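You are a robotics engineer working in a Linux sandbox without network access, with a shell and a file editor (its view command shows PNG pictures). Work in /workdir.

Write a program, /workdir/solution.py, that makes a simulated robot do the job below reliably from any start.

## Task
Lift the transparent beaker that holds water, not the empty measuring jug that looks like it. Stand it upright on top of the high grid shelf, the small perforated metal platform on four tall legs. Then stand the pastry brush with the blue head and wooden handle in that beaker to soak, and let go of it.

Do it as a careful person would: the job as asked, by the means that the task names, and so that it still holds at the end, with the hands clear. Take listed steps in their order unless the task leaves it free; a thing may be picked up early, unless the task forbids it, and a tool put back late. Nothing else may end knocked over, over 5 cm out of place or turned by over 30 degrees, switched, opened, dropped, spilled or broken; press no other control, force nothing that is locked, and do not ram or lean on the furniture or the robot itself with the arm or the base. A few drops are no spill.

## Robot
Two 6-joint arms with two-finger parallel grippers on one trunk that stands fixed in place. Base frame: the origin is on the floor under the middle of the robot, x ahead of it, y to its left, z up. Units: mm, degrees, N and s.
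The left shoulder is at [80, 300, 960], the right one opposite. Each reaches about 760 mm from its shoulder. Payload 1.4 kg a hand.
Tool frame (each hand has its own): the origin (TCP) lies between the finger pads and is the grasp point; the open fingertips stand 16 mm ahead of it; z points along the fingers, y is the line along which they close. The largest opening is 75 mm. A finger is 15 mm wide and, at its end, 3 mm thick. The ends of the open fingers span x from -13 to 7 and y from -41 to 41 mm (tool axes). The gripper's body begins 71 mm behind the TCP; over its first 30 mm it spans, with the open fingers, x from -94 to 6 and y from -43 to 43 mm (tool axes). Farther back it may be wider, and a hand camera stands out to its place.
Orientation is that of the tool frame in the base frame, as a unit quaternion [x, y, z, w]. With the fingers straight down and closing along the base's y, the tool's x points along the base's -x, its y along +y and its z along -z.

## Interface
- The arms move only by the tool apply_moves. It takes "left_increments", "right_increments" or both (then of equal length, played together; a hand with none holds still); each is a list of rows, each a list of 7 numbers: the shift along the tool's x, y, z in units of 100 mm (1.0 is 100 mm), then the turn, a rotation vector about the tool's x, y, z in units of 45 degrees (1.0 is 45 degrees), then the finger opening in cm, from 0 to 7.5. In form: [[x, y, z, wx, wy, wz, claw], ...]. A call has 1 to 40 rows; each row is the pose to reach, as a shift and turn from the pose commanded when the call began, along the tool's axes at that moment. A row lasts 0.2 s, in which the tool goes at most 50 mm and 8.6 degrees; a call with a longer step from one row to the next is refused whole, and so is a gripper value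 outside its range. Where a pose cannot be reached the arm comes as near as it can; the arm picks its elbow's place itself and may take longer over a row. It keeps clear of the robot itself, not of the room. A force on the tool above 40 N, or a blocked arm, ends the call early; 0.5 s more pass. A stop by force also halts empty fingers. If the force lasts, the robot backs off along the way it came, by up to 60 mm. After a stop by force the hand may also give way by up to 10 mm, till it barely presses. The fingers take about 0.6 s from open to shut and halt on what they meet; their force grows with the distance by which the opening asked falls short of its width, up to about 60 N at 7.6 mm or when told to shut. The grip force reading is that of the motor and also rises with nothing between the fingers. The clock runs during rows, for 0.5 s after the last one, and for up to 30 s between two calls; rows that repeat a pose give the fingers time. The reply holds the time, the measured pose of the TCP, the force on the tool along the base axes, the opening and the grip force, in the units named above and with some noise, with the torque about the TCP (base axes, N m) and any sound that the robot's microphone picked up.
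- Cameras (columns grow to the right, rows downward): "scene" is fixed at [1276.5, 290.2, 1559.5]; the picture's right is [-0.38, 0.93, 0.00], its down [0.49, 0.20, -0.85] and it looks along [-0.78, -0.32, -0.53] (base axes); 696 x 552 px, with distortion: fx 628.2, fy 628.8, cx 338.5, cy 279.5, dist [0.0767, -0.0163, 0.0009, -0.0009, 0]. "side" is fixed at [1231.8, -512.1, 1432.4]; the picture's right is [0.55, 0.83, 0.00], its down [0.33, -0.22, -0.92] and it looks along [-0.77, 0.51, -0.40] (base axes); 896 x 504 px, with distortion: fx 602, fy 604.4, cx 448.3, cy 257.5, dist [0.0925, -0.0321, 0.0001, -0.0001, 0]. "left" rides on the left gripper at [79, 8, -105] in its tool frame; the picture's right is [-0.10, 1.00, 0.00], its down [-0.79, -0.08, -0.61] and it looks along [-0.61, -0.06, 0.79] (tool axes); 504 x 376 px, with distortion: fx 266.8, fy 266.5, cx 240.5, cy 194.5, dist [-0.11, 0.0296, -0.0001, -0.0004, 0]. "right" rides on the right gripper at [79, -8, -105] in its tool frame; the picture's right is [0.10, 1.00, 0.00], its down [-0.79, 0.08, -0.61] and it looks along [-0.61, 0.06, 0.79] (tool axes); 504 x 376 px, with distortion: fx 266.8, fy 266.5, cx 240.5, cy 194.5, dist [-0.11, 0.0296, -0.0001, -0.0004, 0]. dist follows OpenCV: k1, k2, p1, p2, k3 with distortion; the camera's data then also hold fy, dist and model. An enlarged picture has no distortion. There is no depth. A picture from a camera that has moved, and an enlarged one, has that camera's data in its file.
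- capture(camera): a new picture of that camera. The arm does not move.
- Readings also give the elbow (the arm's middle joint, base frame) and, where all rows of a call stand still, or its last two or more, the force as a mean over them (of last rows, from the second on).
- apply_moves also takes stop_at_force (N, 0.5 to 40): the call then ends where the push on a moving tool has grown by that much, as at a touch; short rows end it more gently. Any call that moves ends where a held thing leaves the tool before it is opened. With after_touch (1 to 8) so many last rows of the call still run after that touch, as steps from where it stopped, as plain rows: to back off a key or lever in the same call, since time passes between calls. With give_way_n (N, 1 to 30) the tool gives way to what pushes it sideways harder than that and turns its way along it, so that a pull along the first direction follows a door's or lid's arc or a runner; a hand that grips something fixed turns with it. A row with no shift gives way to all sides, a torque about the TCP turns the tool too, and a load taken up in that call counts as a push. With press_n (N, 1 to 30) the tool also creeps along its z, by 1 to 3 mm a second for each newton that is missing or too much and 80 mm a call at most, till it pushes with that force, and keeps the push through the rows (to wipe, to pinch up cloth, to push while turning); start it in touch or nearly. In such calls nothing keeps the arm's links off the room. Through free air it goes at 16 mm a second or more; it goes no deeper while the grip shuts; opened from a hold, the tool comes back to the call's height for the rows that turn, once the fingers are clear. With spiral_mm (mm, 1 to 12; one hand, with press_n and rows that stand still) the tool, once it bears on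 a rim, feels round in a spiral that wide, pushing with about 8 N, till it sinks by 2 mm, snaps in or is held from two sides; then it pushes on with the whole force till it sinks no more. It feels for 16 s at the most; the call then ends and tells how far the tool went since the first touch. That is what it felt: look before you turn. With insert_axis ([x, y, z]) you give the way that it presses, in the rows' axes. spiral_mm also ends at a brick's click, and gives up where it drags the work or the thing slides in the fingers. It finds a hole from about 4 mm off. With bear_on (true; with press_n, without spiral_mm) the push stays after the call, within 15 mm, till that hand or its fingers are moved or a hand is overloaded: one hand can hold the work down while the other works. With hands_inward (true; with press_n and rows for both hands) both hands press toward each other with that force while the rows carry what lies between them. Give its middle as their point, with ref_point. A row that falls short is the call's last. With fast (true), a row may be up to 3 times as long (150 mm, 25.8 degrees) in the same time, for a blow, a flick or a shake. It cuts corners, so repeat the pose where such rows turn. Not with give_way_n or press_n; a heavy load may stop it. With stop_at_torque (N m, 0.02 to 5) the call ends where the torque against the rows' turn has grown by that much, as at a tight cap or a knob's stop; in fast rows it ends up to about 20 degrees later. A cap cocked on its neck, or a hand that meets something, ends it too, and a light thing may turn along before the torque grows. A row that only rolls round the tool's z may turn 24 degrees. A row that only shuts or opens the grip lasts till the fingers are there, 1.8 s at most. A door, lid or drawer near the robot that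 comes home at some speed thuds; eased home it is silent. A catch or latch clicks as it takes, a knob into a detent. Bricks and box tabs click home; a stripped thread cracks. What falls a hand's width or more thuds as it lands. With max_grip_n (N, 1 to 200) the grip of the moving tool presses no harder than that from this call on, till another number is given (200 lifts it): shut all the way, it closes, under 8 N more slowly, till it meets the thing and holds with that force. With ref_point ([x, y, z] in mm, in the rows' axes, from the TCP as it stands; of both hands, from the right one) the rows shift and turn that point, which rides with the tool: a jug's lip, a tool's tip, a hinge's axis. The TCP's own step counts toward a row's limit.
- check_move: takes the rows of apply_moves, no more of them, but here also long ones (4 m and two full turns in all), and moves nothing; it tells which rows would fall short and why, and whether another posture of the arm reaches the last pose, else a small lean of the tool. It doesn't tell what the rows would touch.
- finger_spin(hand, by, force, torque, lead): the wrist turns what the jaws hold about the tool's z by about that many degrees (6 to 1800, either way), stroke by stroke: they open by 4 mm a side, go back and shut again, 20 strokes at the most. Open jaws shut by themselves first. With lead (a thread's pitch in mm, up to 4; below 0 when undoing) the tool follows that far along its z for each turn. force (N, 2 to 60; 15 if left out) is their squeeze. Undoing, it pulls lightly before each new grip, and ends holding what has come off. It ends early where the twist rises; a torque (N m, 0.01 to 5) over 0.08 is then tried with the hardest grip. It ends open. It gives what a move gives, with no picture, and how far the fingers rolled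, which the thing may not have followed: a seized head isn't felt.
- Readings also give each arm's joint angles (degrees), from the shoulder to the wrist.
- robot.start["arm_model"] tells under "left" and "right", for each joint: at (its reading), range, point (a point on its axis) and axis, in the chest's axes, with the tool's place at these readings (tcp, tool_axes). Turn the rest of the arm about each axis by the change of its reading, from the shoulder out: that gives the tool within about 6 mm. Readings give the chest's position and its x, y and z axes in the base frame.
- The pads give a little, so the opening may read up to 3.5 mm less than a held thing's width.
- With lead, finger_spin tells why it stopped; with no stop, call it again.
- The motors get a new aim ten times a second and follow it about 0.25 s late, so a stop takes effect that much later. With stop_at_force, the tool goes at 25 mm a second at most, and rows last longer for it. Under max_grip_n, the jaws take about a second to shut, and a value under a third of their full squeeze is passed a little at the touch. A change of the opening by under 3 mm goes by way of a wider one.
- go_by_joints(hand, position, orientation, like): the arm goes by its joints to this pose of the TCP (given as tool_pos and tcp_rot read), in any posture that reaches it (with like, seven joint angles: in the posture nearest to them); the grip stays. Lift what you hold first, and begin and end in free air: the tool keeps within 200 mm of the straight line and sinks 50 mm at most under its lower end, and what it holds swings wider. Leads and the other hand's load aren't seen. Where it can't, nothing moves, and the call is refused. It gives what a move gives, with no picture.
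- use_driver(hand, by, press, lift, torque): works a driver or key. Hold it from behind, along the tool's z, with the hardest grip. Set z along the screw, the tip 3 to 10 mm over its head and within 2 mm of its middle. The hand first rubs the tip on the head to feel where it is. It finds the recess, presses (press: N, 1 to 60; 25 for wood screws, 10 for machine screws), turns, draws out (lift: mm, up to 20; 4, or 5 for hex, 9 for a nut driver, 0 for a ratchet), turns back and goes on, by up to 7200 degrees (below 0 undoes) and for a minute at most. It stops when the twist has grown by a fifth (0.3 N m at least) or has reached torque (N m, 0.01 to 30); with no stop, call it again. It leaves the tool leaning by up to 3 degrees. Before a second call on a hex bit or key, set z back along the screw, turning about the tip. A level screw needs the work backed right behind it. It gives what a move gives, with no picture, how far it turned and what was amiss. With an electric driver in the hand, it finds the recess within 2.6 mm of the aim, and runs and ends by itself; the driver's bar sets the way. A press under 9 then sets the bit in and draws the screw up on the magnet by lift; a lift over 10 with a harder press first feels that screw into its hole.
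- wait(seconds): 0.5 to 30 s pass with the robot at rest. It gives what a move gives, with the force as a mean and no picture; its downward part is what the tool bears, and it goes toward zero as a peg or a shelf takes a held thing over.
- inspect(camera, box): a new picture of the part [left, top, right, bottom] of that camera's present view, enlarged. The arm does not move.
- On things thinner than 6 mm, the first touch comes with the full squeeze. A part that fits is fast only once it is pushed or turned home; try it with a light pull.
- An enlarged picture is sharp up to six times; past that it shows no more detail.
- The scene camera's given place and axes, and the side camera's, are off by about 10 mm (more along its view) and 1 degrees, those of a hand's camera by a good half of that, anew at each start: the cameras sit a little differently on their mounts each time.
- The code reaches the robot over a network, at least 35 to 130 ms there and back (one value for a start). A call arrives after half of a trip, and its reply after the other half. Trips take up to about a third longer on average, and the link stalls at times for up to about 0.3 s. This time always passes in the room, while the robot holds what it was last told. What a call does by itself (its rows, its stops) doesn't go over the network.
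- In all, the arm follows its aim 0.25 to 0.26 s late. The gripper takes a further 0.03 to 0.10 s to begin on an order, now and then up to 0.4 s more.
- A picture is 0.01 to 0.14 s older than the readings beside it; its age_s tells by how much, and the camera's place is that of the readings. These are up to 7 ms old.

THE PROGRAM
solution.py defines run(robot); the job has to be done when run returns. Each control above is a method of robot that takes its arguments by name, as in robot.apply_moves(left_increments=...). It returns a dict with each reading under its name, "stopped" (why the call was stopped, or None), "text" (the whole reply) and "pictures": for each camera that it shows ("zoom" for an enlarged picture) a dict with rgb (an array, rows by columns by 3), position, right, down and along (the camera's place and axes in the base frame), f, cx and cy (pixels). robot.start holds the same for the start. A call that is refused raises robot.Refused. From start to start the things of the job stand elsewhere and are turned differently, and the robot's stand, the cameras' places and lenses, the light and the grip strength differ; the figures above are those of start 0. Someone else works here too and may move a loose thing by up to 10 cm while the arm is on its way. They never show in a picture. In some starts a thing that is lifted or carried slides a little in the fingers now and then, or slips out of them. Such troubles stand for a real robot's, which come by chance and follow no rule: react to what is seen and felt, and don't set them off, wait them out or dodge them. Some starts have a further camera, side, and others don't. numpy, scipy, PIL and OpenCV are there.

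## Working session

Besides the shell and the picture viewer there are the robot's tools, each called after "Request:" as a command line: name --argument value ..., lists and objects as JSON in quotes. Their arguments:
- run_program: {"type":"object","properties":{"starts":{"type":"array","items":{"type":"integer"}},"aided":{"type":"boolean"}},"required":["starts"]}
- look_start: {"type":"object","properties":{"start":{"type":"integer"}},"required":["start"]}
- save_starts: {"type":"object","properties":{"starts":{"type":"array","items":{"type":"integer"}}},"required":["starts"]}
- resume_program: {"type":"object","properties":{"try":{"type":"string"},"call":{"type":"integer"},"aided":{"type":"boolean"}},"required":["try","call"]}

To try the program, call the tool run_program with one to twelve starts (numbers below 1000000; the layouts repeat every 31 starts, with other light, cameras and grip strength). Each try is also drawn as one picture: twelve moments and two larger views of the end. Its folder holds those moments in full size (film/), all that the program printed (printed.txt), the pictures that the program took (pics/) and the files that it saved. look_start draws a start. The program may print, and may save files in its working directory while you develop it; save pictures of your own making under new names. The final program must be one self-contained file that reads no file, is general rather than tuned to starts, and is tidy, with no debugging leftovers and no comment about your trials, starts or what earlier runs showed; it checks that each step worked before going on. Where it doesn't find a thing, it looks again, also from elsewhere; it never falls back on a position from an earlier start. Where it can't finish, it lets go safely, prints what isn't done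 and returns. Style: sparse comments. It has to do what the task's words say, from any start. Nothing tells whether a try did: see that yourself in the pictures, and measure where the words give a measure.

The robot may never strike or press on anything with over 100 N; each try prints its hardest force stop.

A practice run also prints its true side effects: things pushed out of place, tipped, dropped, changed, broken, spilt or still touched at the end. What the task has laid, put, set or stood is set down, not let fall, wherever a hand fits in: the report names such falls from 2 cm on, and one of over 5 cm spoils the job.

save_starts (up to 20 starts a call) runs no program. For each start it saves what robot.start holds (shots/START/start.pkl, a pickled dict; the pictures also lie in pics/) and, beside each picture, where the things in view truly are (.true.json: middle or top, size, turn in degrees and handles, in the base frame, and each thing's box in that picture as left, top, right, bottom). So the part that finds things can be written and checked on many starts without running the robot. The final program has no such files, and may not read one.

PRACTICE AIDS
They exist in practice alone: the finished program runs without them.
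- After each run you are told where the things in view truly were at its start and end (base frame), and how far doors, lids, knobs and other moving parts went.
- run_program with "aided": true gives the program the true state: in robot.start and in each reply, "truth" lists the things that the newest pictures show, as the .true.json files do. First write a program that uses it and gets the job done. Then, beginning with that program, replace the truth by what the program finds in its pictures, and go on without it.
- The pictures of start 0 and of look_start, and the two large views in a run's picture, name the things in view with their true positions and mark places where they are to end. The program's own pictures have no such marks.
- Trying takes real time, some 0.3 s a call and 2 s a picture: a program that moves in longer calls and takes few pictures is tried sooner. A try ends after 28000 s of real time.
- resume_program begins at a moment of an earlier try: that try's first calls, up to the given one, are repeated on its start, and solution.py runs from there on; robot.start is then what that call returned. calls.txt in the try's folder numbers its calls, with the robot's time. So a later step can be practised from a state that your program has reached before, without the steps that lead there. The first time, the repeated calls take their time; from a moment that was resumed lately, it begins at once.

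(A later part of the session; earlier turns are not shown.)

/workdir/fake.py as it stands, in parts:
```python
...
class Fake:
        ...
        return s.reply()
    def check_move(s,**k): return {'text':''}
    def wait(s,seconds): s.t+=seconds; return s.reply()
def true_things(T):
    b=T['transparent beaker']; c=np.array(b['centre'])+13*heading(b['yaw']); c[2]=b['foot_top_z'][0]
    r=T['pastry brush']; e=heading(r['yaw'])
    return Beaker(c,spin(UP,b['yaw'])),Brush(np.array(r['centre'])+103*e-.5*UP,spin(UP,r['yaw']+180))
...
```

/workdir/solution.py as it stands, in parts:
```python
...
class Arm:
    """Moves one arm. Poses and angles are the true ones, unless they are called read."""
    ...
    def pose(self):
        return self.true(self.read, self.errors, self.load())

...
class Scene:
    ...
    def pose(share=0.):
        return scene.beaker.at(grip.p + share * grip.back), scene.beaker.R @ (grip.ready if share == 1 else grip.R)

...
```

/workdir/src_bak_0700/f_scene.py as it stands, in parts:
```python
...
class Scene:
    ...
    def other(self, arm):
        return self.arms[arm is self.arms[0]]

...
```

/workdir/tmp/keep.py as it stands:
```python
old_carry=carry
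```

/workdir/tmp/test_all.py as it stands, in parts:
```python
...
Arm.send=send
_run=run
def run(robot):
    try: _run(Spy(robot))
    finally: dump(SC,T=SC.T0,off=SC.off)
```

Request:
run_program --starts '[52,49,32,39,33,57,61,47]' --aided true

```text
start 52: the program ran to its end; ended at 810 s after 416 calls; force stops 0; side effects: none; picture: runs/032_start52/film.png
truly, at the start (base frame, mm): transparent beaker middle [668.0, -89.0, 928.0], turned -86.0 degrees; high grid shelf top [581.0, -252.0, 1041.0], turned 0.0 degrees; pastry brush middle [516.0, 57.0, 866.0], turned 88.0 degrees; measuring cup middle [707.0, 296.0, 877.0], turned 0.0 degrees; wax paper box lid middle [722.0, 520.0, 919.0], turned to 18.6 degrees (shut 0.0, open 130.0); wax paper box middle [719.0, 532.0, 886.0], turned 18.0 degrees; wax paper roll middle [718.0, 534.0, 883.0], turned 18.0 degrees; measuring cup middle [771.0, 108.0, 875.0], turned 63.0 degrees; measuring cup middle [778.0, 113.0, 882.0], turned 63.0 degrees
truly, at the end (base frame, mm): transparent beaker middle [567.0, -252.0, 1096.0], turned 4.0 degrees; high grid shelf top [581.0, -252.0, 1041.0], turned 0.0 degrees; pastry brush middle [553.0, -283.0, 1139.0], turned 36.0 degrees; beaker top [580.0, -251.0, 1045.0], turned 4.0 degrees; measuring cup middle [707.0, 296.0, 877.0], turned 0.0 degrees
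truly, parts that move: wax paper box lid turns from 0 (shut) to 130 (open) degrees: 18.6 at the start, 18.6 to 18.6 on the way, 18.6 at the end
 found seen [ 668.1 -101.6  877.7] -87 views 8 true [669.0, -102.0, 877.0] -86.0 0 
plan left 34.0 [-86.5   0.   70. ] pitch 25 8.9 8.9 [667.3 -87.1 873.5] -27
    sight ev 0.58 handle 1.00/1.00 moved [2.2 1.2 0.9] tilt 0
    sight ev 0.65 handle 0.99/0.99 moved [-2.7 -1.2 -0.5] tilt 0
    shut  open left 19.5
    raised  open left 19.4
    sight ev 0.69 handle 0.60/0.60 moved [ 4.4  8.2 -0.2] tilt 0
    hover true [668.0, -86.0, 890.0] -19.0 1  open left 19.5
    borne  open left 19.5
    found seen [670.2 -84.9 877. ] -18 views 13 true [669.0, -86.0, 877.0] -19.0 0 
plan right 34.0 [-86.5   0.   70. ] pitch 25 9.6 9.6 [ 579.9 -251.8 1040.7] 5
    sight ev 0.90 handle 1.00/1.00 moved [-1.8  1.1  1.5] tilt 0
    sight ev 0.66 handle 1.00/1.00 moved [ 0.5 -1.2 -0.7] tilt 0
    shut  open right 17.9
    raised  open right 17.9
    sight ev 0.83 handle 0.60/0.60 moved [1.6 0.6 0.2] tilt 1
    sight ev 0.85 handle 0.60/0.60 moved [-1.3 -1.3 -2.6] tilt 2
    hover true [580.0, -252.0, 1099.0] 4.0 1  open right 17.9
    borne  open right 18.1
    found seen [ 579.7 -252.  1044.2] 2 views 19 true [580.0, -251.0, 1045.0] 4.0 0 
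    foundb [515.   55.6 867.2] -93 views 22 err [ 1. -1.  1.] axis 2 
pick left place 122.0 pitch 57.0 lean 0.0 twist 0.0 score 0.0
    #22 left sightb [1.11] moved [ 0.5  1.2 -0.1] [ 0. -0.  0.] err [2. 0. 1.] axis 2 
    #23 left sightb [1.43] moved [-1.1  0.6 -0.7] [-0.  0.  0.] err [1. 1. 0.] axis 2 
    down [ 2.5  2.5 11.9 11.9] q [-26.  52.  54.  58. -29.  66.] trim [0. 0. 0. 0. 0. 0.] 
    shut  open left 15.7
    #24 right sightb [1.59] moved [-1.9 -1.8 -2.4] [4. 1. 0.] err [ 0. -2. -1.] axis 1 
handover [179.4  -5.2   0. ] z [-0.1  1.  -0. ] y [0. 0. 1.] at [ 576.    77.8 1015.8] score -0.9
    #25 right sightb [0.92] moved [ 0.1 -2.4 -0. ] [-0. -0.  0.] err [-0. -3.  1.] axis 2 
    #26 right sightb [0.96] moved [ 1.8  0.1 -0.3] [-0. -0. -0.] err [ 1. -3.  0.] axis 1 
    taken  open left 15.7 open right 7.9
    #27 left sightb [1.62] moved [-2.1  3.5 -3.5] [ 3. -0.  1.] err [-2.  1. -5.] axis 1 
    #28 left sightb [1.61, 1.81] moved [ 0.1 -1.   2. ] [-1.  1.  1.] err [-2.  0. -3.] axis 2 
    confirm [1.49, 1.49] [ 1.   1.  -2.7]
    dipped [559.0, -273.0, 1144.0] [1045.0, 1244.0] 72 err [-0. -2. -1.] axis 1  open right 8.0
    #30 right final [1.13, 0.77] moved [-2.4 -4.4 -9.9] [-46.  -1.  -5.] err [-3.  1. -0.] axis 1 [14.7 -3.3  8.1]
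    confirm [1.11, 1.13] [-1.6  0.7  2.3]
Done: the brush soaks in the beaker on the shelf.

start 49: the program ran to its end; ended at 974 s after 504 calls; force stops 0; side effects: none; picture: runs/032_start49/film.png
truly, at the start (base frame, mm): transparent beaker middle [768.0, -27.0, 928.0], turned 106.0 degrees; high grid shelf top [631.0, -202.0, 1041.0], turned 0.0 degrees; pastry brush middle [598.0, 31.0, 866.0], turned 96.0 degrees; beaker top [764.0, -14.0, 877.0], turned 106.0 degrees; measuring cup middle [757.0, 346.0, 877.0], turned 0.0 degrees; measuring cup middle [821.0, 158.0, 875.0], turned 63.0 degrees; measuring cup middle [828.0, 163.0, 882.0], turned 63.0 degrees
truly, at the end (base frame, mm): transparent beaker middle [628.0, -213.0, 1096.0], turned 62.0 degrees; high grid shelf top [631.0, -202.0, 1041.0], turned 0.0 degrees; pastry brush middle [596.0, -203.0, 1143.0], turned -1.0 degrees; beaker top [635.0, -202.0, 1045.0], turned 62.0 degrees; measuring cup middle [757.0, 346.0, 877.0], turned 0.0 degrees
truly, parts that move: wax paper box lid turns from 0 (shut) to 130 (open) degrees: 18.6 at the start, 18.6 to 18.6 on the way, 18.6 at the end
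 [717.8  42.1 871.5] 61
    sight ev 0.75 handle 0.13/0.55 moved [-2.2 -1.8  0.1] tilt 0
    sight ev 0.45 handle 0.10/0.85 moved [-1.   0.3 -2.9] tilt 0
    shut  open left 4.0
    shut  open left 5.0
    raised  open left 4.3
    sight ev 0.74 handle 0.67/0.85 moved [ 6.5 -5.1 -2.7] tilt 4
    hover true [707.0, 47.0, 879.0] 73.0 3  open left 3.9
    borne  open left 4.0
    found seen [712.1  45.9 876.4] 75 views 16 true [715.0, 45.0, 877.0] 72.0 0 
plan right 34.0 [-86.5   0.   70. ] pitch 20 8.4 7.5 [ 631.8 -204.8 1039.9] 60
    sight ev 1.14 handle 0.99/1.00 moved [ 3.9 -1.5  1.8] tilt 0
    sight ev 0.99 handle 0.99/1.00 moved [ 0.4 -1.3  0.2] tilt 0
    shut  open right 17.7
    raised  open right 17.7
    sight ev 0.87 handle 0.60/0.60 moved [0.  4.2 0.2] tilt 2
    sight ev 0.92 handle 0.60/0.60 moved [-1.5 -1.9 -0.9] tilt 2
    hover true [632.0, -201.0, 1102.0] 61.0 1  open right 17.7
    borne  open right 17.7
    found seen [ 634.4 -204.  1044.1] 61 views 22 true [635.0, -202.0, 1045.0] 62.0 0 
    foundb [596.8  31.2 864.7] -84 views 25 err [-0. -1. -1.] axis 1 
pick left place 105.0 pitch 45.0 lean 6.0 twist 0.0 score -2.4
    #25 left sightb [1.14] moved [1.9 0.2 1.3] [ 0. -0. -1.] err [ 2. -1. -0.] axis 1 
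    #26 left sightb [1.52] moved [1.2 0.5 1.5] [-0.  0. -0.] err [ 3. -0.  2.] axis 1 
    down [ 2.3  6.9 14.2 18.8] q [-19.  57.  48.  43. -40.  55.] trim [0. 0. 0. 0. 0. 0.] 
    shut  open left 18.2
    #27 right sightb [1.62] moved [-3.3  1.  -3.1] [ 1. -0. -0.] err [-2.  2.  1.] axis 1 
handover [165.4  -5.2   0. ] z [-0.1  1.  -0. ] y [0. 0. 1.] at [ 602.7   72.6 1073.8] score -0.6
    #28 right sightb [0.93] moved [ 2.8 -0.9  1.7] [ 0. -0. -1.] err [-0.  1.  2.] axis 1 
    #29 right sightb [0.95] moved [ 1.3  3.6 -0.6] [-0.  0. -0.] err [1. 5. 1.] axis 3 
    taken  open left 17.8 open right 8.3
    #30 left sightb [1.5] moved [-0.2 -6.3 -2.3] [-2. -1.  2.] err [ 1. -2. -4.] axis 2 
    #31 left sightb [1.5, 1.2] moved [3.2 1.  4.7] [ 4.  1. -0.] err [ 4. -1.  1.] axis 2 
    confirm [0.97, 1.29] [-2.5  3.4  1.3]
    dipped [603.0, -204.0, 1145.0] [1045.0, 1245.0] 96 err [ 4. -1.  4.] axis 1  open right 8.3
    #33 right final [0.78, 0.38] moved [ 5.2 -7.3 -2.3] [-8.  0. -3.] err [ 8. -1. -1.] axis 2 [10.4 -2.9 18.4]
    #34 left final [0.81, 0.17, 0.94] moved [-6.4 -5.9 -3.5] [-4. -2. -4.] err [-4. -1. -2.] axis 1 [19.4 -6.  10.2]
    confirm [1.13, 1.2, 1.16] [ 1.9 -1.7 -0.3]
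Done: the brush soaks in the beaker on the shelf.

start 32: the program crashed; ended at 311 s after 154 calls; force stops 0; side effects: none; picture: runs/032_start32/film.png
truly, at the start (base frame, mm): transparent beaker middle [694.0, -86.0, 928.0], turned 173.0 degrees; high grid shelf top [581.0, -252.0, 1041.0], turned 0.0 degrees; pastry brush middle [518.0, 99.0, 866.0], turned -79.0 degrees; beaker top [681.0, -84.0, 877.0], turned 173.0 degrees; measuring cup middle [707.0, 296.0, 877.0], turned 0.0 degrees; wax paper box lid middle [722.0, 520.0, 919.0], turned to 18.6 degrees (shut 0.0, open 130.0); wax paper box middle [719.0, 532.0, 886.0], turned 18.0 degrees; wax paper roll middle [718.0, 534.0, 883.0], turned 18.0 degrees; measuring cup middle [771.0, 108.0, 875.0], turned 63.0 degrees; measuring cup middle [778.0, 113.0, 882.0], turned 63.0 degrees
truly, at the end (base frame, mm): transparent beaker middle [684.0, -21.0, 928.0], turned -138.0 degrees; high grid shelf top [581.0, -252.0, 1041.0], turned 0.0 degrees; pastry brush middle [518.0, 99.0, 866.0], turned -79.0 degrees; beaker top [674.0, -30.0, 877.0], turned -138.0 degrees; measuring cup middle [707.0, 296.0, 877.0], turned 0.0 degrees
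truly, parts that move: wax paper box lid turns from 0 (shut) to 130 (open) degrees: 18.6 at the start, 18.6 to 18.6 on the way, 18.6 at the end
 173.0 0 
plan right 24.0 [ 27.1  46.6 104.2] pitch 22 5.5 5.3 [666.  -23.  874.7] -126
    sight ev 0.85 handle 0.52/0.85 moved [ 1.8  0.5 -0. ] tilt 0
    sight ev 0.85 handle 0.63/1.00 moved [-1.1 -2.6 -0.5] tilt 0
    shut  open right 5.4
    raised  open right 5.3
Traceback (most recent call last):
  File "solution.py", line 1952, in send
    try: _send(arm,aims,**o)
         ~~~~~^^^^^^^^^^^^^^
  File "solution.py", line 573, in send
    raise Trouble(f'the {self.hand} arm was stopped: {reply["stopped"]}')
<run_path>.Trouble: the right arm was stopped: stopped in row 26 (right hand): the held thing left the tool; the commanded pose is now the measured one

During handling of the above exception, another exception occurred:

Traceback (most recent call last):
  File "solution.py", line 1960, in run
    try: _run(Spy(robot))
         ~~~~^^^^^^^^^^^^
  File "solution.py", line 1876, in run
    shelve_beaker(scene, scene.views)
    ~~~~~~~~~~~~~^^^^^^^^^^^^^^^^^^^^
  File "solution.py", line 1456, in shelve_beaker
    move_beaker(scene, plan.grip, plan.stand, plan.lift)
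    ~~~~~~~~~~~^^^^^^^^^^^^^^^^^^^^^^^^^^^^^^^^^^^^^^^^^
  File "solution.py", line 1437, in move_beaker
    carry(scene, grip, way, lift == HIGH)
    ~~~~~^^^^^^^^^^^^^^^^^^^^^^^^^^^^^^^^
  File "solution.py", line 1387, in carry
    arm.follow(*hand_poses(grip, np.linspace(a, b, 30)), .5 if passed else .2)
    ~~~~~~~~~~^^^^^^^^^^^^^^^^^^^^^^^^^^^^^^^^^^^^^^^^^^^^^^^^^^^^^^^^^^^^^^^^
  File "solution.py", line 614, in follow
    self.play(np.stack([np.interp(when, clock, joint) for joint in read.T], 1))
    ~~~~~~~~~^^^^^^^^^^^^^^^^^^^^^^^^^^^^^^^^^^^^^^^^^^^^^^^^^^^^^^^^^^^^^^^^^^
  File "solution.py", line 598, in play
    self.send(np.array(aims))
    ~~~~~~~~~^^^^^^^^^^^^^^^^
  File "solution.py", line 1955, in send
    if r: print('   !! t=%.0f'%r['time'],' | '.join(l for l in r['text'].split('\n') if 'out of reach' in l)[:200],'from',old,'to',aims[-1],len(aims),'read',arm.read,'F',arm.force,'other',SC.other(arm).read)
                                                                                                                                                                                            ^^^^^^^^
AttributeError: 'Scene' object has no attribute 'other'

start 39: the program crashed; ended at 415 s after 184 calls; force stops 0; side effects: none; picture: runs/032_start39/film.png
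truly, at the start (base frame, mm): transparent beaker middle [733.0, -25.0, 928.0], turned 173.0 degrees; high grid shelf top [631.0, -202.0, 1041.0], turned 0.0 degrees; pastry brush middle [592.0, 96.0, 866.0], turned -86.0 degrees; beaker top [720.0, -23.0, 877.0], turned 173.0 degrees; measuring cup middle [757.0, 346.0, 877.0], turned 0.0 degrees; measuring cup middle [821.0, 158.0, 875.0], turned 63.0 degrees
truly, at the end (base frame, mm): transparent beaker middle [731.0, -23.0, 928.0], turned 175.0 degrees; high grid shelf top [631.0, -202.0, 1041.0], turned 0.0 degrees; pastry brush middle [592.0, 96.0, 866.0], turned -86.0 degrees; beaker top [718.0, -22.0, 877.0], turned 175.0 degrees; measuring cup middle [757.0, 346.0, 877.0], turned 0.0 degrees
] 174 views 15 true [720.0, -23.0, 877.0] 173.0 0 
plan right 24.0 [ 35.6 -40.  108.6] pitch 15 3.3 2.4 [707.2 -39.2 875. ] 144
    sight ev 0.61 handle 0.42/0.50 moved [ 0.2 -0.9  0.1] tilt 0
    sight ev 0.69 handle 0.53/0.75 moved [0.5 2.3 1.6] tilt 0
    shut  open right 6.1
Traceback (most recent call last):
  File "solution.py", line 1952, in send
    try: _send(arm,aims,**o)
         ~~~~~^^^^^^^^^^^^^^
  File "solution.py", line 573, in send
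    raise Trouble(f'the {self.hand} arm was stopped: {reply["stopped"]}')
<run_path>.Trouble: the right arm was stopped: stopped in row 9 (right hand): the arm was blocked; the commanded pose is now the measured one

During handling of the above exception, another exception occurred:

Traceback (most recent call last):
  File "solution.py", line 1960, in run
    try: _run(Spy(robot))
         ~~~~^^^^^^^^^^^^
  File "solution.py", line 1876, in run
    shelve_beaker(scene, scene.views)
    ~~~~~~~~~~~~~^^^^^^^^^^^^^^^^^^^^
  File "solution.py", line 1456, in shelve_beaker
    move_beaker(scene, plan.grip, plan.stand, plan.lift)
    ~~~~~~~~~~~^^^^^^^^^^^^^^^^^^^^^^^^^^^^^^^^^^^^^^^^^
  File "solution.py", line 1437, in move_beaker
    carry(scene, grip, way, lift == HIGH)
    ~~~~~^^^^^^^^^^^^^^^^^^^^^^^^^^^^^^^^
  File "solution.py", line 1387, in carry
    arm.follow(*hand_poses(grip, np.linspace(a, b, 30)), .5 if passed else .2)
    ~~~~~~~~~~^^^^^^^^^^^^^^^^^^^^^^^^^^^^^^^^^^^^^^^^^^^^^^^^^^^^^^^^^^^^^^^^
  File "solution.py", line 614, in follow
    self.play(np.stack([np.interp(when, clock, joint) for joint in read.T], 1))
    ~~~~~~~~~^^^^^^^^^^^^^^^^^^^^^^^^^^^^^^^^^^^^^^^^^^^^^^^^^^^^^^^^^^^^^^^^^^
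  File "solution.py", line 598, in play
    self.send(np.array(aims))
    ~~~~~~~~~^^^^^^^^^^^^^^^^
  File "solution.py", line 1955, in send
    if r: print('   !! t=%.0f'%r['time'],' | '.join(l for l in r['text'].split('\n') if 'out of reach' in l)[:200],'from',old,'to',aims[-1],len(aims),'read',arm.read,'F',arm.force,'other',SC.other(arm).read)
                                                                                                                                                                                            ^^^^^^^^
AttributeError: 'Scene' object has no attribute 'other'

start 33: the program crashed; ended at 670 s after 352 calls; force stops 0; side effects: none; picture: runs/032_start33/film.png
truly, at the start (base frame, mm): transparent beaker middle [775.0, -71.0, 928.0], turned 91.0 degrees; high grid shelf top [631.0, -252.0, 1041.0], turned 0.0 degrees; pastry brush middle [620.0, 103.0, 866.0], turned -104.0 degrees; beaker top [775.0, -58.0, 877.0], turned 91.0 degrees; measuring cup middle [757.0, 296.0, 877.0], turned 0.0 degrees; wax paper box lid middle [772.0, 520.0, 919.0], turned to 18.6 degrees (shut 0.0, open 130.0); wax paper box middle [769.0, 532.0, 886.0], turned 18.0 degrees; wax paper roll middle [768.0, 534.0, 883.0], turned 18.0 degrees
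truly, at the end (base frame, mm): transparent beaker middle [626.0, -262.0, 1096.0], turned 56.0 degrees; high grid shelf top [631.0, -252.0, 1041.0], turned 0.0 degrees; pastry brush middle [629.0, 101.0, 866.0], turned -92.0 degrees; beaker top [633.0, -251.0, 1045.0], turned 56.0 degrees; measuring cup middle [757.0, 296.0, 877.0], turned 0.0 degrees
truly, parts that move: wax paper box lid turns from 0 (shut) to 130 (open) degrees: 18.6 at the start, 18.6 to 18.6 on the way, 18.6 at the end
 shut  open right 17.4
    raised  open right 17.4
    sight ev 0.81 handle 0.59/0.60 moved [0.1 1.  1.3] tilt 1
    sight ev 0.90 handle 0.59/0.60 moved [-0.6 -0.8 -1.1] tilt 2
    hover true [632.0, -251.0, 1102.0] 56.0 1  open right 17.3
    borne  open right 17.3
    found seen [ 633.8 -249.9 1043.6] 55 views 19 true [633.0, -251.0, 1045.0] 56.0 0 
    foundb [622.  104.6 864.2] 77 views 22 err [ 2. -2. -2.] axis 1 
pick left place 105.0 pitch 51.0 lean -6.0 twist 30.0 score -3.2
    #22 left sightb [1.24] moved [-0.3 -2.7  1.3] [ 0. -0. -0.] err [ 2. -4. -1.] axis 1 
    #23 left sightb [1.01] moved [ 0.2 -0.6  1.2] [-0.  0.  1.] err [ 2. -5.  1.] axis 1 
    down [ 4.9 11.1 16.  22.2] q [-13.  53.  54.  40. -33.  51.] trim [0. 0. 0. 0. 0. 0.] 
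Traceback (most recent call last):
  File "solution.py", line 1952, in send
    try: _send(arm,aims,**o)
         ~~~~~^^^^^^^^^^^^^^
  File "solution.py", line 573, in send
    raise Trouble(f'the {self.hand} arm was stopped: {reply["stopped"]}')
<run_path>.Trouble: the left arm was stopped: stopped in row 1 (left hand): the held thing left the tool; the commanded pose is now the measured one

During handling of the above exception, another exception occurred:

Traceback (most recent call last):
  File "solution.py", line 1960, in run
    try: _run(Spy(robot))
         ~~~~^^^^^^^^^^^^
  File "solution.py", line 1878, in run
    soak_brush(scene)
    ~~~~~~~~~~^^^^^^^
  File "solution.py", line 1844, in soak_brush
    pick_up(scene, pick)
    ~~~~~~~^^^^^^^^^^^^^
  File "solution.py", line 1689, in pick_up
    arm.grip(0., SNUG)
    ~~~~~~~~^^^^^^^^^^
  File "solution.py", line 640, in grip
    self.send(np.array([self.aim] * 7), max_grip_n=force)
    ~~~~~~~~~^^^^^^^^^^^^^^^^^^^^^^^^^^^^^^^^^^^^^^^^^^^^
  File "solution.py", line 1955, in send
    if r: print('   !! t=%.0f'%r['time'],' | '.join(l for l in r['text'].split('\n') if 'out of reach' in l)[:200],'from',old,'to',aims[-1],len(aims),'read',arm.read,'F',arm.force,'other',SC.other(arm).read)
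                                                                                                                                                                                            ^^^^^^^^
AttributeError: 'Scene' object has no attribute 'other'

start 57: the program crashed; ended at 312 s after 170 calls; force stops 0; side effects: none; picture: runs/032_start57/film.png
truly, at the start (base frame, mm): transparent beaker middle [724.0, -27.0, 928.0], turned -147.0 degrees; high grid shelf top [581.0, -202.0, 1041.0], turned 0.0 degrees; pastry brush middle [535.0, 12.0, 866.0], turned -72.0 degrees; beaker top [713.0, -34.0, 877.0], turned -147.0 degrees; measuring cup middle [771.0, 158.0, 875.0], turned 63.0 degrees; measuring cup middle [778.0, 163.0, 882.0], turned 63.0 degrees; wax paper box lid middle [722.0, 570.0, 919.0], turned to 18.6 degrees (shut 0.0, open 130.0); wax paper box middle [719.0, 582.0, 886.0], turned 18.0 degrees; wax paper roll middle [718.0, 584.0, 883.0], turned 18.0 degrees
truly, at the end (base frame, mm): transparent beaker middle [652.0, 29.0, 928.0], turned -41.0 degrees; high grid shelf top [581.0, -202.0, 1041.0], turned 0.0 degrees; pastry brush middle [535.0, 12.0, 866.0], turned -72.0 degrees; beaker top [662.0, 21.0, 877.0], turned -41.0 degrees; measuring cup middle [707.0, 346.0, 877.0], turned 0.0 degrees
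truly, parts that move: wax paper box lid turns from 0 (shut) to 130 (open) degrees: 18.6 at the start, 18.6 to 18.6 on the way, 18.6 at the end
 sight ev 0.51 handle 0.00/0.00 moved [ 0.  -9.8 -6.3] tilt 8
    hover true [659.0, 22.0, 880.0] -44.0 4  open left 4.3
Traceback (most recent call last):
  File "solution.py", line 1952, in send
    try: _send(arm,aims,**o)
         ~~~~~^^^^^^^^^^^^^^
  File "solution.py", line 573, in send
    raise Trouble(f'the {self.hand} arm was stopped: {reply["stopped"]}')
<run_path>.Trouble: the left arm was stopped: stopped in row 16 (left hand): the held thing left the tool; the commanded pose is now the measured one

During handling of the above exception, another exception occurred:

Traceback (most recent call last):
  File "solution.py", line 1960, in run
    try: _run(Spy(robot))
         ~~~~^^^^^^^^^^^^
  File "solution.py", line 1876, in run
    shelve_beaker(scene, scene.views)
    ~~~~~~~~~~~~~^^^^^^^^^^^^^^^^^^^^
  File "solution.py", line 1456, in shelve_beaker
    move_beaker(scene, plan.grip, plan.stand, plan.lift)
    ~~~~~~~~~~~^^^^^^^^^^^^^^^^^^^^^^^^^^^^^^^^^^^^^^^^^
  File "solution.py", line 1437, in move_beaker
    carry(scene, grip, way, lift == HIGH)
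    ~~~~~^^^^^^^^^^^^^^^^^^^^^^^^^^^^^^^^
  File "solution.py", line 1401, in carry
    set_down(scene, grip, way[-1])
    ~~~~~~~~^^^^^^^^^^^^^^^^^^^^^^
  File "solution.py", line 1367, in set_down
    arm.line(p, R, .15)
    ~~~~~~~~^^^^^^^^^^^
  File "solution.py", line 617, in line
    self.follow(*between(*self.pose(), p, R), speed)
    ~~~~~~~~~~~^^^^^^^^^^^^^^^^^^^^^^^^^^^^^^^^^^^^^
  File "solution.py", line 614, in follow
    self.play(np.stack([np.interp(when, clock, joint) for joint in read.T], 1))
    ~~~~~~~~~^^^^^^^^^^^^^^^^^^^^^^^^^^^^^^^^^^^^^^^^^^^^^^^^^^^^^^^^^^^^^^^^^^
  File "solution.py", line 598, in play
    self.send(np.array(aims))
    ~~~~~~~~~^^^^^^^^^^^^^^^^
  File "solution.py", line 1955, in send
    if r: print('   !! t=%.0f'%r['time'],' | '.join(l for l in r['text'].split('\n') if 'out of reach' in l)[:200],'from',old,'to',aims[-1],len(aims),'read',arm.read,'F',arm.force,'other',SC.other(arm).read)
                                                                                                                                                                                            ^^^^^^^^
AttributeError: 'Scene' object has no attribute 'other'

start 61: the program crashed; ended at 428 s after 209 calls; force stops 0; side effects: none; picture: runs/032_start61/film.png
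truly, at the start (base frame, mm): transparent beaker middle [720.0, 10.0, 928.0], turned 177.0 degrees; high grid shelf top [581.0, -202.0, 1041.0], turned 0.0 degrees; pastry brush middle [520.0, 46.0, 866.0], turned 98.0 degrees; beaker top [707.0, 11.0, 877.0], turned 177.0 degrees; measuring cup middle [707.0, 346.0, 877.0], turned 0.0 degrees; measuring cup middle [771.0, 158.0, 875.0], turned 63.0 degrees; measuring cup middle [778.0, 163.0, 882.0], turned 63.0 degrees; wax paper box lid middle [722.0, 570.0, 919.0], turned to 18.6 degrees (shut 0.0, open 130.0); wax paper box middle [719.0, 582.0, 886.0], turned 18.0 degrees; wax paper roll middle [718.0, 584.0, 883.0], turned 18.0 degrees
truly, at the end (base frame, mm): transparent beaker middle [663.0, -29.0, 928.0], turned 123.0 degrees; high grid shelf top [581.0, -202.0, 1041.0], turned 0.0 degrees; pastry brush middle [520.0, 46.0, 866.0], turned 98.0 degrees; beaker top [656.0, -18.0, 877.0], turned 123.0 degrees; measuring cup middle [707.0, 346.0, 877.0], turned 0.0 degrees
truly, parts that move: wax paper box lid turns from 0 (shut) to 130 (open) degrees: 18.6 at the start, 18.6 to 18.6 on the way, 18.6 at the end; upright clamp screw turns from 0 (shut) to 3700 (open) degrees: 7.3 at the start, 7.3 to 7.3 on the way, 7.3 at the end; upright clamp handle slides from 0 (shut) to -43 (open) mm: 0 at the start, 0 to 0 on the way, 0 at the end; upright clamp pad slides from -58 (shut) to 42 (open) mm: 0.1 at the start, 0.1 to 0.1 on the way, 0.1 at the end
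ight ev 0.96 handle 0.83/1.00 moved [2.4 0.8 1.6] tilt 0
    shut  open right 5.2
    raised  open right 5.1
    sight ev 0.72 handle 0.59/1.00 moved [ 5.3 -5.6 -1.7] tilt 1
    hover true [658.0, -17.0, 893.0] 123.0 1  open right 5.1
    borne  open right 5.1
    found seen [653.9 -19.7 875.4] 123 views 15 true [656.0, -18.0, 877.0] 123.0 0 
plan left 24.0 [-40.   35.6 108.6] pitch 15 3.5 2.7 [656.4  38.9 871.1] 63
    sight ev 0.79 handle 0.43/0.60 moved [-0.7 -0.2  0.6] tilt 0
    sight ev 0.70 handle 0.47/1.00 moved [ 4.4 -2.7  0.1] tilt 0
the left arm is off its way
Traceback (most recent call last):
  File "solution.py", line 1952, in send
    try: _send(arm,aims,**o)
         ~~~~~^^^^^^^^^^^^^^
  File "solution.py", line 573, in send
    raise Trouble(f'the {self.hand} arm was stopped: {reply["stopped"]}')
<run_path>.Trouble: the left arm was stopped: stopped in row 5 (left hand): the arm was blocked; the commanded pose is now the measured one

During handling of the above exception, another exception occurred:

Traceback (most recent call last):
  File "solution.py", line 1960, in run
    try: _run(Spy(robot))
         ~~~~^^^^^^^^^^^^
  File "solution.py", line 1876, in run
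    shelve_beaker(scene, scene.views)
    ~~~~~~~~~~~~~^^^^^^^^^^^^^^^^^^^^
  File "solution.py", line 1456, in shelve_beaker
    move_beaker(scene, plan.grip, plan.stand, plan.lift)
    ~~~~~~~~~~~^^^^^^^^^^^^^^^^^^^^^^^^^^^^^^^^^^^^^^^^^
  File "solution.py", line 1427, in move_beaker
    arm.settle(*pose())
    ~~~~~~~~~~^^^^^^^^^
  File "solution.py", line 629, in settle
    self.play(np.array([self.as_read(p, R)] * 5))
    ~~~~~~~~~^^^^^^^^^^^^^^^^^^^^^^^^^^^^^^^^^^^^
  File "solution.py", line 598, in play
    self.send(np.array(aims))
    ~~~~~~~~~^^^^^^^^^^^^^^^^
  File "solution.py", line 1955, in send
    if r: print('   !! t=%.0f'%r['time'],' | '.join(l for l in r['text'].split('\n') if 'out of reach' in l)[:200],'from',old,'to',aims[-1],len(aims),'read',arm.read,'F',arm.force,'other',SC.other(arm).read)
                                                                                                                                                                                            ^^^^^^^^
AttributeError: 'Scene' object has no attribute 'other'

start 47: the program ran to its end; ended at 878 s after 482 calls; force stops 0; side effects: none; picture: runs/032_start47/film.png
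truly, at the start (base frame, mm): transparent beaker middle [706.0, -79.0, 928.0], turned -87.0 degrees; high grid shelf top [581.0, -252.0, 1041.0], turned 0.0 degrees; pastry brush middle [520.0, 28.0, 866.0], turned -90.0 degrees; beaker top [707.0, -92.0, 877.0], turned -87.0 degrees; measuring cup middle [707.0, 296.0, 877.0], turned 0.0 degrees; wax paper box lid middle [722.0, 520.0, 919.0], turned to 18.6 degrees (shut 0.0, open 130.0); wax paper box middle [719.0, 532.0, 886.0], turned 18.0 degrees; wax paper roll middle [718.0, 534.0, 883.0], turned 18.0 degrees; measuring cup middle [771.0, 108.0, 875.0], turned 63.0 degrees; measuring cup middle [778.0, 113.0, 882.0], turned 63.0 degrees
truly, at the end (base frame, mm): transparent beaker middle [567.0, -251.0, 1096.0], turned 4.0 degrees; high grid shelf top [581.0, -252.0, 1041.0], turned 0.0 degrees; pastry brush middle [543.0, -257.0, 1135.0], turned 11.0 degrees; beaker top [580.0, -250.0, 1045.0], turned 4.0 degrees; measuring cup middle [707.0, 296.0, 877.0], turned 0.0 degrees
truly, parts that move: wax paper box lid turns from 0 (shut) to 130 (open) degrees: 18.6 at the start, 18.6 to 18.6 on the way, 18.6 at the end; upright clamp screw turns from 0 (shut) to 3700 (open) degrees: 7.3 at the start, 7.3 to 7.3 on the way, 7.3 at the end; upright clamp pad slides from -58 (shut) to 42 (open) mm: 0.1 at the start, 0.1 to 0.1 on the way, 0.1 at the end
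d seen [703.  -90.9 878.9] -89 views 9 true [707.0, -92.0, 877.0] -87.0 0 
plan left 34.0 [-86.5   0.   76. ] pitch 20 8.4 8.1 [691.2 -77.3 876.2] -29
    sight ev 0.97 handle 1.00/1.00 moved [ 1.5 -2.4 -1. ] tilt 0
    sight ev 0.85 handle 0.99/1.00 moved [ 1.2 -1.2  3.4] tilt 0
    shut  open left 21.3
    raised  open left 17.2
    sight ev 0.20 handle 0.69/0.70 moved [ 6.6  3.7 -4.8] tilt 3
    hover true [693.0, -53.0, 884.0] -10.0 12  open left 17.1
    borne  open left 17.1
    found seen [699.8 -51.1 876.7] -13 views 14 true [701.0, -51.0, 877.0] -14.0 0 
plan right 34.0 [-86.5   0.   70. ] pitch 25 9.6 9.6 [ 581.1 -253.6 1042.2] 5
    sight ev 0.76 handle 1.00/1.00 moved [0.2 1.1 0.8] tilt 0
    sight ev 0.64 handle 1.00/1.00 moved [ 1.5 -1.6  0.4] tilt 0
    shut  open right 17.8
    raised  open right 17.8
    sight ev 0.69 handle 0.60/0.60 moved [ 0.7 -0.7  1.9] tilt 0
    sight ev 0.68 handle 0.60/0.60 moved [-1.3 -0.5 -1.7] tilt 1
    hover true [580.0, -250.0, 1099.0] 4.0 0  open right 17.8
    borne  open right 17.8
    found seen [ 581.5 -251.6 1043.2] 6 views 20 true [580.0, -250.0, 1045.0] 4.0 0 
    foundb [516.2  26.9 866.5] 92 views 23 err [-1.  4.  1.] axis 3 
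pick left place 122.0 pitch 57.0 lean 0.0 twist 0.0 score 0.0
    #23 left sightb [1.55] moved [-0.4 -1.9  0.4] [ 0.  0. -2.] err [-1.  2.  1.] axis 2 
    #24 left sightb [1.53] moved [-1.  -0.9  0.3] [ 0. -0.  0.] err [-2.  1.  1.] axis 2 
    down [ 2.4  2.6 11.5 11.7] q [-23.  54.  50.  62. -30.  64.] trim [0. 0. 0. 0. 0. 0.] 
    shut  open left 15.7
    #25 right sightb [1.78] moved [-0.1  1.6 -2.6] [0. 0. 0.] err [-0.  2. -2.] axis 1 
handover [166.9  -0.   -5.7] z [-0.3  0.   0.9] y [ 0. -1.  0.] at [ 563.9   -2.6 1088.7] score -0.6
    #26 right sightb [1.04] moved [-1.1 -4.5 -3. ] [ 0. -1. -0.] err [-3. -3. -2.] axis 1 
    #27 right sightb [1.04] moved [0.4 1.2 0.6] [ 0.  0. -0.] err [-3. -2. -3.] axis 2 
    taken  open left 15.6 open right 16.8
    #28 left sightb [1.54] moved [-1.2  1.5 -1.3] [-1.  0. -1.] err [ 0.  4. -2.] axis 1 
    #29 left sightb [1.51, 1.19] moved [-0.7 -5.2  0.6] [ 2. -0.  2.] err [ 0. -1. -1.] axis 2 
    confirm [1.32, 1.25] [-2.5  3.4  0.1]
    dipped [548.0, -260.0, 1143.0] [1047.0, 1239.0] 64 err [-1. -3. -1.] axis 3  open right 17.1
    #31 right final [0.88, 0.82] moved [-11.6   2.   -3.6] [35.  8. -3.] err [-8.  2.  1.] axis 4 [28.7  1.7  5.9]
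    confirm [1.2, 1.1] [ 2.2 -3.1 -1. ]
Done: the brush soaks in the beaker on the shelf.
```

```bash
cd /workdir && sed -i 's/SC.other(arm).read/arm.other.read/' tmp/dev_common.py && tail -32 tmp/dev_common.py | cut -c1-150; cat tmp/test_all.py | head -20; for n in 39 61; do echo == $n; grep -v '^  File\|^    [a-z_]*[.(]\|^    [~^]' runs/032_start$n/printed.txt | head -24 | cut -c1-200; tail -12 runs/032_start$n/calls.txt | cut -c1-200; done
```

```text
    if tag=='surveyed':
        if sc.T: sc.off=sc.shelf.p-sc.T['high grid shelf']['top']
        print('off',sc.off,len(sc.views)); return
    if tag=='plan':
        grip,stand=a; print('plan',grip.arm.hand,grip.opening,grip.p,'pitch',round(np.degrees(np.arcsin(-grip.R[2,2]))),round(grip.merit,1),round(grip
    if tag=='sight':
        v,b,rate,h,s=a; v.tag='sight'; old=sc.beaker or v.arm.held.carried(*v.arm.pose()); print('    sight ev %.2f handle %.2f/%.2f'%(b.rated(rate),h
    if tag=='pick':
        k=a[0]; print('pick',k.arm.hand,'place',k.place,'pitch',k.pitch,'lean',k.lean,'twist',k.twist,'score %.1f'%k.score); return
    if tag=='handover':
        k=a[0]; print('handover',k.p,'z',k.R[:,2],'y',k.R[:,1],'at',k.brush.at([100,0,0]),'score %.1f'%k.score); return
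    aided=truths(sc) if tag in ('sightb','found','foundb','dipped','final','hover','down') else False
    if tag=='confirm': print('    confirm',a[0].round(2).tolist(),a[1].p-sc.beaker.p); return
    if tag in('sightb','final'):
        vs,old,b=a
        for v in vs: v.tag=tag; v.T=dict(sc.T,old=(old.p,old.R),seen=(b.p,b.R),beaker_seen=(sc.beaker.p,sc.beaker.R))
        print('    #%d %s %s'%(len(sc.views)-1,v.arm.hand,tag),ratings(brush_match,vs,b).round(2).tolist(),'moved',(b.at([103,0,0])-old.at([103,0,0]))
    print('   ',tag,end=' ')
    if tag=='found': print('seen',sc.beaker.at([0,0,4])-sc.off,round(bearing(sc.beaker.R[:,0])),'views',len(sc.views),end=' ')
    if tag in ('found','hover') and aided: b=sc.T['transparent beaker']; print('true',sc.T.get('beaker',{}).get('top'),b['yaw'],b['tilt'],end=' ')
    if tag=='foundb':
        print(sc.brush.at([103,0,0])-sc.off,round(bearing(sc.brush.R[:,0])),'views',len(sc.views),brush_err(sc,sc.brush) if aided else '',end=' ')
        for v in sc.views[-2:]: v.tag='foundb'; v.T=dict(sc.T,seen=(sc.brush.p,sc.brush.R))
    if tag in ('dipped','final') and aided: r=sc.T['pastry brush']; print(r['centre'],r['foot_top_z'],r['tilt'],end=' ')
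    if tag=='dipped' and aided: print(brush_err(sc,a[0]),end=' ')
    if tag=='down':
        arm=min(sc.arms,key=lambda arm:arm.pose()[0][2]); p,R=arm.pose()
        print(np.sort((p+np.array([[x,s*arm.opening/2,16] for x in(6,-11) for s in(-1,1)])@R.T)[:,2]-sc.table()),'q',arm.read.round(),'trim',arm.trim,
    for arm in sc.arms:
        if arm.claw==0 and arm.opening>1: print(' open',arm.hand,arm.opening,end='')
    print(flush=True)
Scene.note=note
_init=Scene.__init__
def init(sc,robot):
    global SC
    _init(sc,robot); SC=sc; sc.T=truth_of(robot.start) if 'truth' in robot.start else {}; sc.T0=dict(sc.T); sc.off=np.zeros(3)
Scene.__init__=init
class Spy:
    def __init__(s,robot): s.robot=robot
    def __getattr__(s,n): return getattr(s.robot,n)
    def apply_moves(s,**k):
        r=s.robot.apply_moves(**k); s.r=r
        return r
_send=Arm.send
def send(arm,aims,**o):
    arm.robot.r=None; old=arm.aim
    try: _send(arm,aims,**o)
    except Trouble:
        r=arm.robot.r
        if r: print('   !! t=%.0f'%r['time'],' | '.join(l for l in r['text'].split('\n') if 'out of reach' in l)[:200],'from',old,'to',aims[-1],len(aims),'read',arm.read,'F',arm.force,'other',SC.other(arm).read)
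        raise
Arm.send=send
== 39
off [ 0.9 -0.8 -0.8] 6
    found seen [718.3 -23.4 879.8] 174 views 15 true [720.0, -23.0, 877.0] 173.0 0 
plan right 24.0 [ 35.6 -40.  108.6] pitch 15 3.3 2.4 [707.2 -39.2 875. ] 144
    sight ev 0.61 handle 0.42/0.50 moved [ 0.2 -0.9  0.1] tilt 0
    sight ev 0.69 handle 0.53/0.75 moved [0.5 2.3 1.6] tilt 0
    shut  open right 6.1
Traceback (most recent call last):
<run_path>.Trouble: the right arm was stopped: stopped in row 9 (right hand): the arm was blocked; the commanded pose is now the measured one

During handling of the above exception, another exception occurred:

Traceback (most recent call last):
AttributeError: 'Scene' object has no attribute 'other'
173 390.9 s capture
174 393.0 s apply_moves
175 393.1 s check_move
176 394.7 s apply_moves
177 396.9 s apply_moves
178 397.0 s check_move
179 399.9 s apply_moves
180 402.0 s apply_moves
181 402.1 s check_move
182 407.1 s apply_moves
183 407.2 s check_move
184 415.4 s apply_moves
== 61
off [ 2.6 -1.4 -0.4] 7
    found seen [706.5  10.3 876.8] 177 views 10 true [707.0, 11.0, 877.0] 177.0 0 
plan right 24.0 [-18.3  50.7 104.2] pitch 22 5.5 5.1 [661.  -21.1 872.4] 132
    sight ev 0.92 handle 0.67/0.70 moved [ 1.2 -2.9  0.1] tilt 0
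    sight ev 0.96 handle 0.83/1.00 moved [2.4 0.8 1.6] tilt 0
    shut  open right 5.2
    raised  open right 5.1
    sight ev 0.72 handle 0.59/1.00 moved [ 5.3 -5.6 -1.7] tilt 1
    hover true [658.0, -17.0, 893.0] 123.0 1  open right 5.1
    borne  open right 5.1
    found seen [653.9 -19.7 875.4] 123 views 15 true [656.0, -18.0, 877.0] 123.0 0 
plan left 24.0 [-40.   35.6 108.6] pitch 15 3.5 2.7 [656.4  38.9 871.1] 63
    sight ev 0.79 handle 0.43/0.60 moved [-0.7 -0.2  0.6] tilt 0
    sight ev 0.70 handle 0.47/1.00 moved [ 4.4 -2.7  0.1] tilt 0
the left arm is off its way
Traceback (most recent call last):
<run_path>.Trouble: the left arm was stopped: stopped in row 5 (left hand): the arm was blocked; the commanded pose is now the measured one

During handling of the above exception, another exception occurred:

Traceback (most recent call last):
198 392.7 s apply_moves
199 394.8 s apply_moves
200 394.9 s check_move
201 402.2 s apply_moves
202 402.3 s check_move
203 409.6 s apply_moves
204 409.7 s check_move
205 417.6 s apply_moves
206 417.8 s check_move
207 422.5 s apply_moves
208 422.6 s check_move
209 427.9 s apply_moves
```

```bash
cd /workdir && sed -n '1425,1428p' runs/032_start61/solution.py; sed -n '150,209p' runs/032_start61/calls.txt | awk '{printf "%s %s %s; ", $1,$2,substr($4,1,3)}'; echo; grep -c . runs/032_start61/printed.txt; ls runs/032_start61/pics | tail -5
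```

```text
        for least in (5.5, 5., 4.5) if lift == HIGH else (4.5, 3.5, 2.):
            arm.grip(grip.opening)
            arm.settle(*pose())
            arm.grip(0.)
150 292.4 che; 151 299.0 app; 152 299.2 che; 153 306.5 app; 154 306.6 che; 155 308.5 app; 156 310.7 app; 157 312.8 app; 158 312.9 che; 159 317.4 app; 160 317.6 che; 161 324.1 app; 162 326.4 app; 163 327.5 wai; 164 327.6 cap; 165 328.3 che; 166 330.4 app; 167 330.5 che; 168 336.6 app; 169 337.0 che; 170 345.4 app; 171 345.6 che; 172 349.2 app; 173 350.4 wai; 174 350.5 cap; 175 351.6 cap; 176 351.8 cap; 177 355.0 app; 178 355.3 che; 179 360.9 app; 180 361.1 che; 181 364.1 app; 182 364.3 che; 183 365.9 app; 184 367.1 wai; 185 367.2 cap; 186 367.5 che; 187 374.5 app; 188 374.7 che; 189 382.3 app; 190 382.5 che; 191 384.1 app; 192 386.3 wai; 193 386.5 cap; 194 388.6 app; 195 388.8 che; 196 390.4 app; 197 390.6 che; 198 392.7 app; 199 394.8 app; 200 394.9 che; 201 402.2 app; 202 402.3 che; 203 409.6 app; 204 409.7 che; 205 417.6 app; 206 417.8 che; 207 422.5 app; 208 422.6 che; 209 427.9 app; 
50
209_side.png
218_left.json
218_left.png
227_left.json
227_left.png
```

View /workdir/runs/032_start61/film.png

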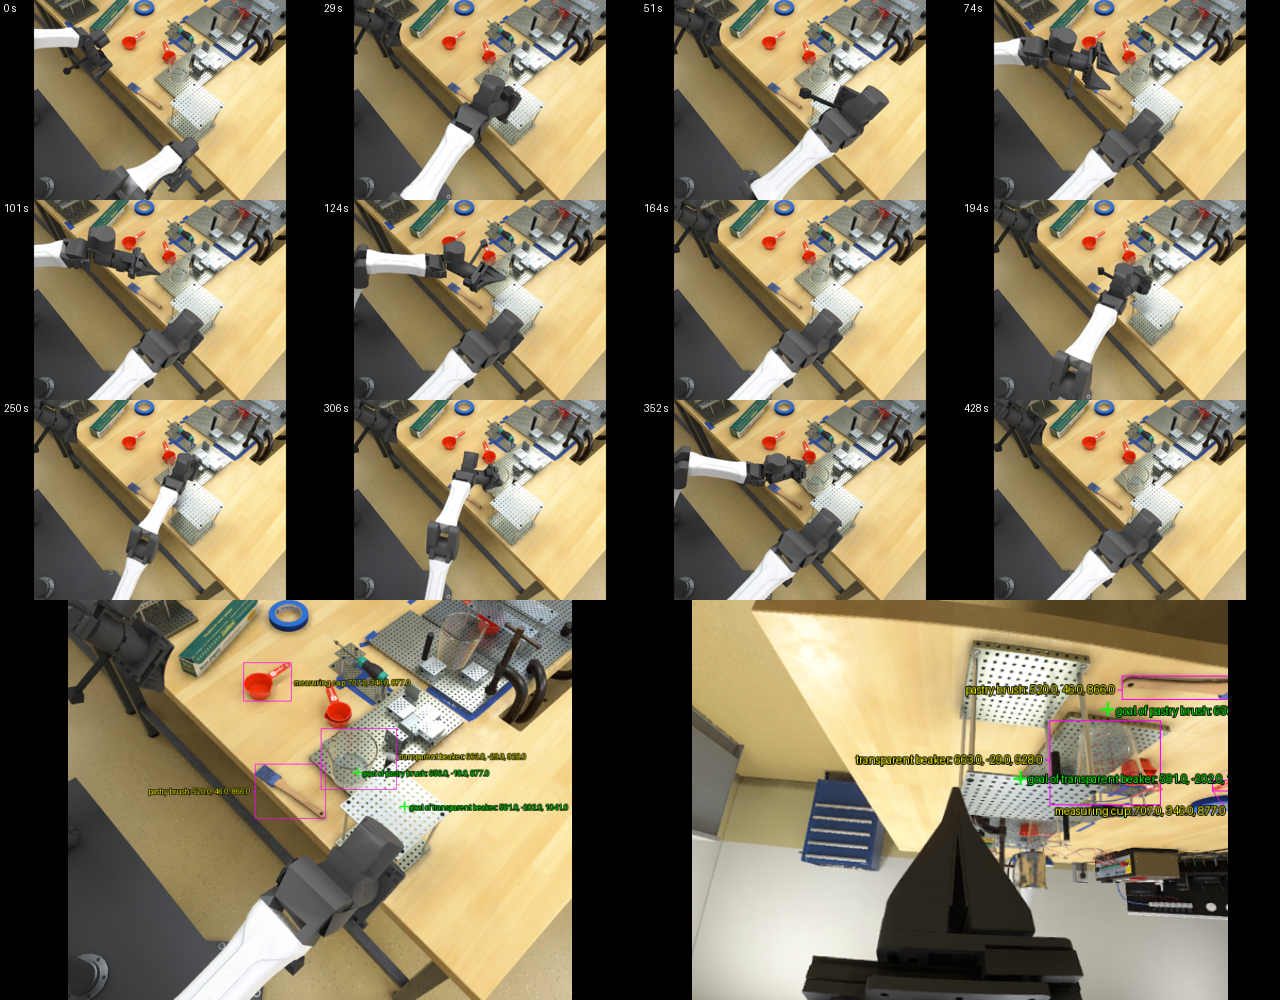

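```bash
cd /workdir && grep -l 'was blocked' runs/*/printed.txt; python - <<'EOF'
s=open('tmp/test_all.py').read()
s=s.replace("SC.other(arm).read","arm.other.read")
s=s.replace("""    def apply_moves(s,**k):""","""    def check_move(s,**k):
        r=s.robot.check_move(**k)
        if 'fall short' in r['text']: print('   !! check',r['text'][:150],[a.read.round().tolist() for a in SC.arms])
        return r
    def apply_moves(s,**k):""")
s=s.replace("_run=run","""_stray=Arm.stray
def stray(arm):
    print('   !! stray',arm.hand,'read',arm.read,'want',arm.want); _stray(arm)
Arm.stray=stray
_settle=Arm.settle
def settle(arm,p,R,within=1.):
    try: _settle(arm,p,R,within)
    except Trouble:
        print('   !! settle',arm.pose()[0]-p,arm.read,arm.trim); raise
Arm.settle=settle
_run=run""")
s=s.replace("arm.robot.r=None; old=arm.aim","arm.robot.r=None; old=arm.aim; was=arm.read; LOG.append((arm.hand,old,was,aims,arm.trim))")
s=s.replace("_send=Arm.send","LOG=[]\n_send=Arm.send").replace("'from',old,","'was',was,'from',old,").replace("off=SC.off)","off=SC.off,log=LOG)")
open('tmp/test_all.py','w').write(s)
EOF
cat > tmp/t_res.py <<'EOF'

def run(robot):
    np.set_printoptions(suppress=True,precision=1,linewidth=200)
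    print(robot.start['text'][:1500])
EOF
cp solution.py /tmp/keep.py; cat src/a_kin.py tmp/t_res.py > solution.py
```

```text
runs/007_start12/printed.txt
runs/020_start28/printed.txt
runs/023_start28/printed.txt
runs/028_start18/printed.txt
runs/032_start39/printed.txt
runs/032_start61/printed.txt
```

Request:
resume_program --try "032_start61" --call 198 --aided true

```text
start 61: the program ran to its end; ended at 393 s after 0 calls; force stops 0; side effects: none; picture: runs/033_start61/film.png
truly, at the start (base frame, mm): transparent beaker middle [720.0, 10.0, 928.0], turned 177.0 degrees; high grid shelf top [581.0, -202.0, 1041.0], turned 0.0 degrees; pastry brush middle [520.0, 46.0, 866.0], turned 98.0 degrees; beaker top [707.0, 11.0, 877.0], turned 177.0 degrees; measuring cup middle [707.0, 346.0, 877.0], turned 0.0 degrees; measuring cup middle [771.0, 158.0, 875.0], turned 63.0 degrees; measuring cup middle [778.0, 163.0, 882.0], turned 63.0 degrees; wax paper box lid middle [722.0, 570.0, 919.0], turned to 18.6 degrees (shut 0.0, open 130.0); wax paper box middle [719.0, 582.0, 886.0], turned 18.0 degrees; wax paper roll middle [718.0, 584.0, 883.0], turned 18.0 degrees
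truly, at the end (base frame, mm): transparent beaker middle [663.0, -29.0, 928.0], turned 123.0 degrees; high grid shelf top [581.0, -202.0, 1041.0], turned 0.0 degrees; pastry brush middle [520.0, 46.0, 866.0], turned 98.0 degrees; beaker top [656.0, -18.0, 877.0], turned 123.0 degrees; measuring cup middle [778.0, 163.0, 882.0], turned 63.0 degrees; measuring cup middle [771.0, 158.0, 875.0], turned 63.0 degrees; screwdriver middle [908.0, 225.0, 928.0], turned 0.0 degrees
truly, parts that move: wax paper box lid turns from 0 (shut) to 130 (open) degrees: 18.6 at the start, 18.6 to 18.6 on the way, 18.6 at the end; upright clamp screw turns from 0 (shut) to 3700 (open) degrees: 7.3 at the start, 7.3 to 7.3 on the way, 7.3 at the end; upright clamp handle slides from 0 (shut) to -43 (open) mm: 0 at the start, 0 to 0 on the way, 0 at the end; upright clamp pad slides from -58 (shut) to 42 (open) mm: 0.1 at the start, 0.1 to 0.1 on the way, 0.1 at the end
time: 392.7
left_tool_pos: [680.5, -65.7, 1030.6]
left_tcp_rot: [0.11, 0.774, -0.037, 0.623]
left_force: [-0.7, -0.7, 3.5]
left_mean force: [2.22, -1.48, -1.12]
left_moment: [-0.05, -0.04, 0.02]
left_opening: 23.7
left_grasp_force: 0.0
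left_joint angles: [35.8, 69.9, 0.0, 16.1, 18.0, 113.7, 1.0]
left_elbow: [277.3, 143.3, 1048.8]
right_tool_pos: [377.3, -296.5, 1131.9]
right_tcp_rot: [0.025, 0.945, 0.006, 0.327]
right_force: [0.3, 0.3, -1.0]
right_mean force: [1.35, 0.29, 0.6]
right_moment: [0.01, 0.0, -0.01]
right_opening: 0.0
right_grasp_force: 41.0
right_joint angles: [0.5, -7.6, 0.0, 81.3, 68.1, 90.7, 3.4]
right_elbow: [45.5, -300.2, 1223.9]
left joints allow a turn about the tool's z of: [0.0, -110.0]
chest position: [-0.1, -0.0, 960.0]
chest axes: [[1.0, 0.0, 0.0], [0.0, 1.0, 0.0], [0.0, 0.0, 1.0]]
stops so far: 1
stopped in row 5 (left hand): the arm was blocked; the commanded pose is now the measured one
```

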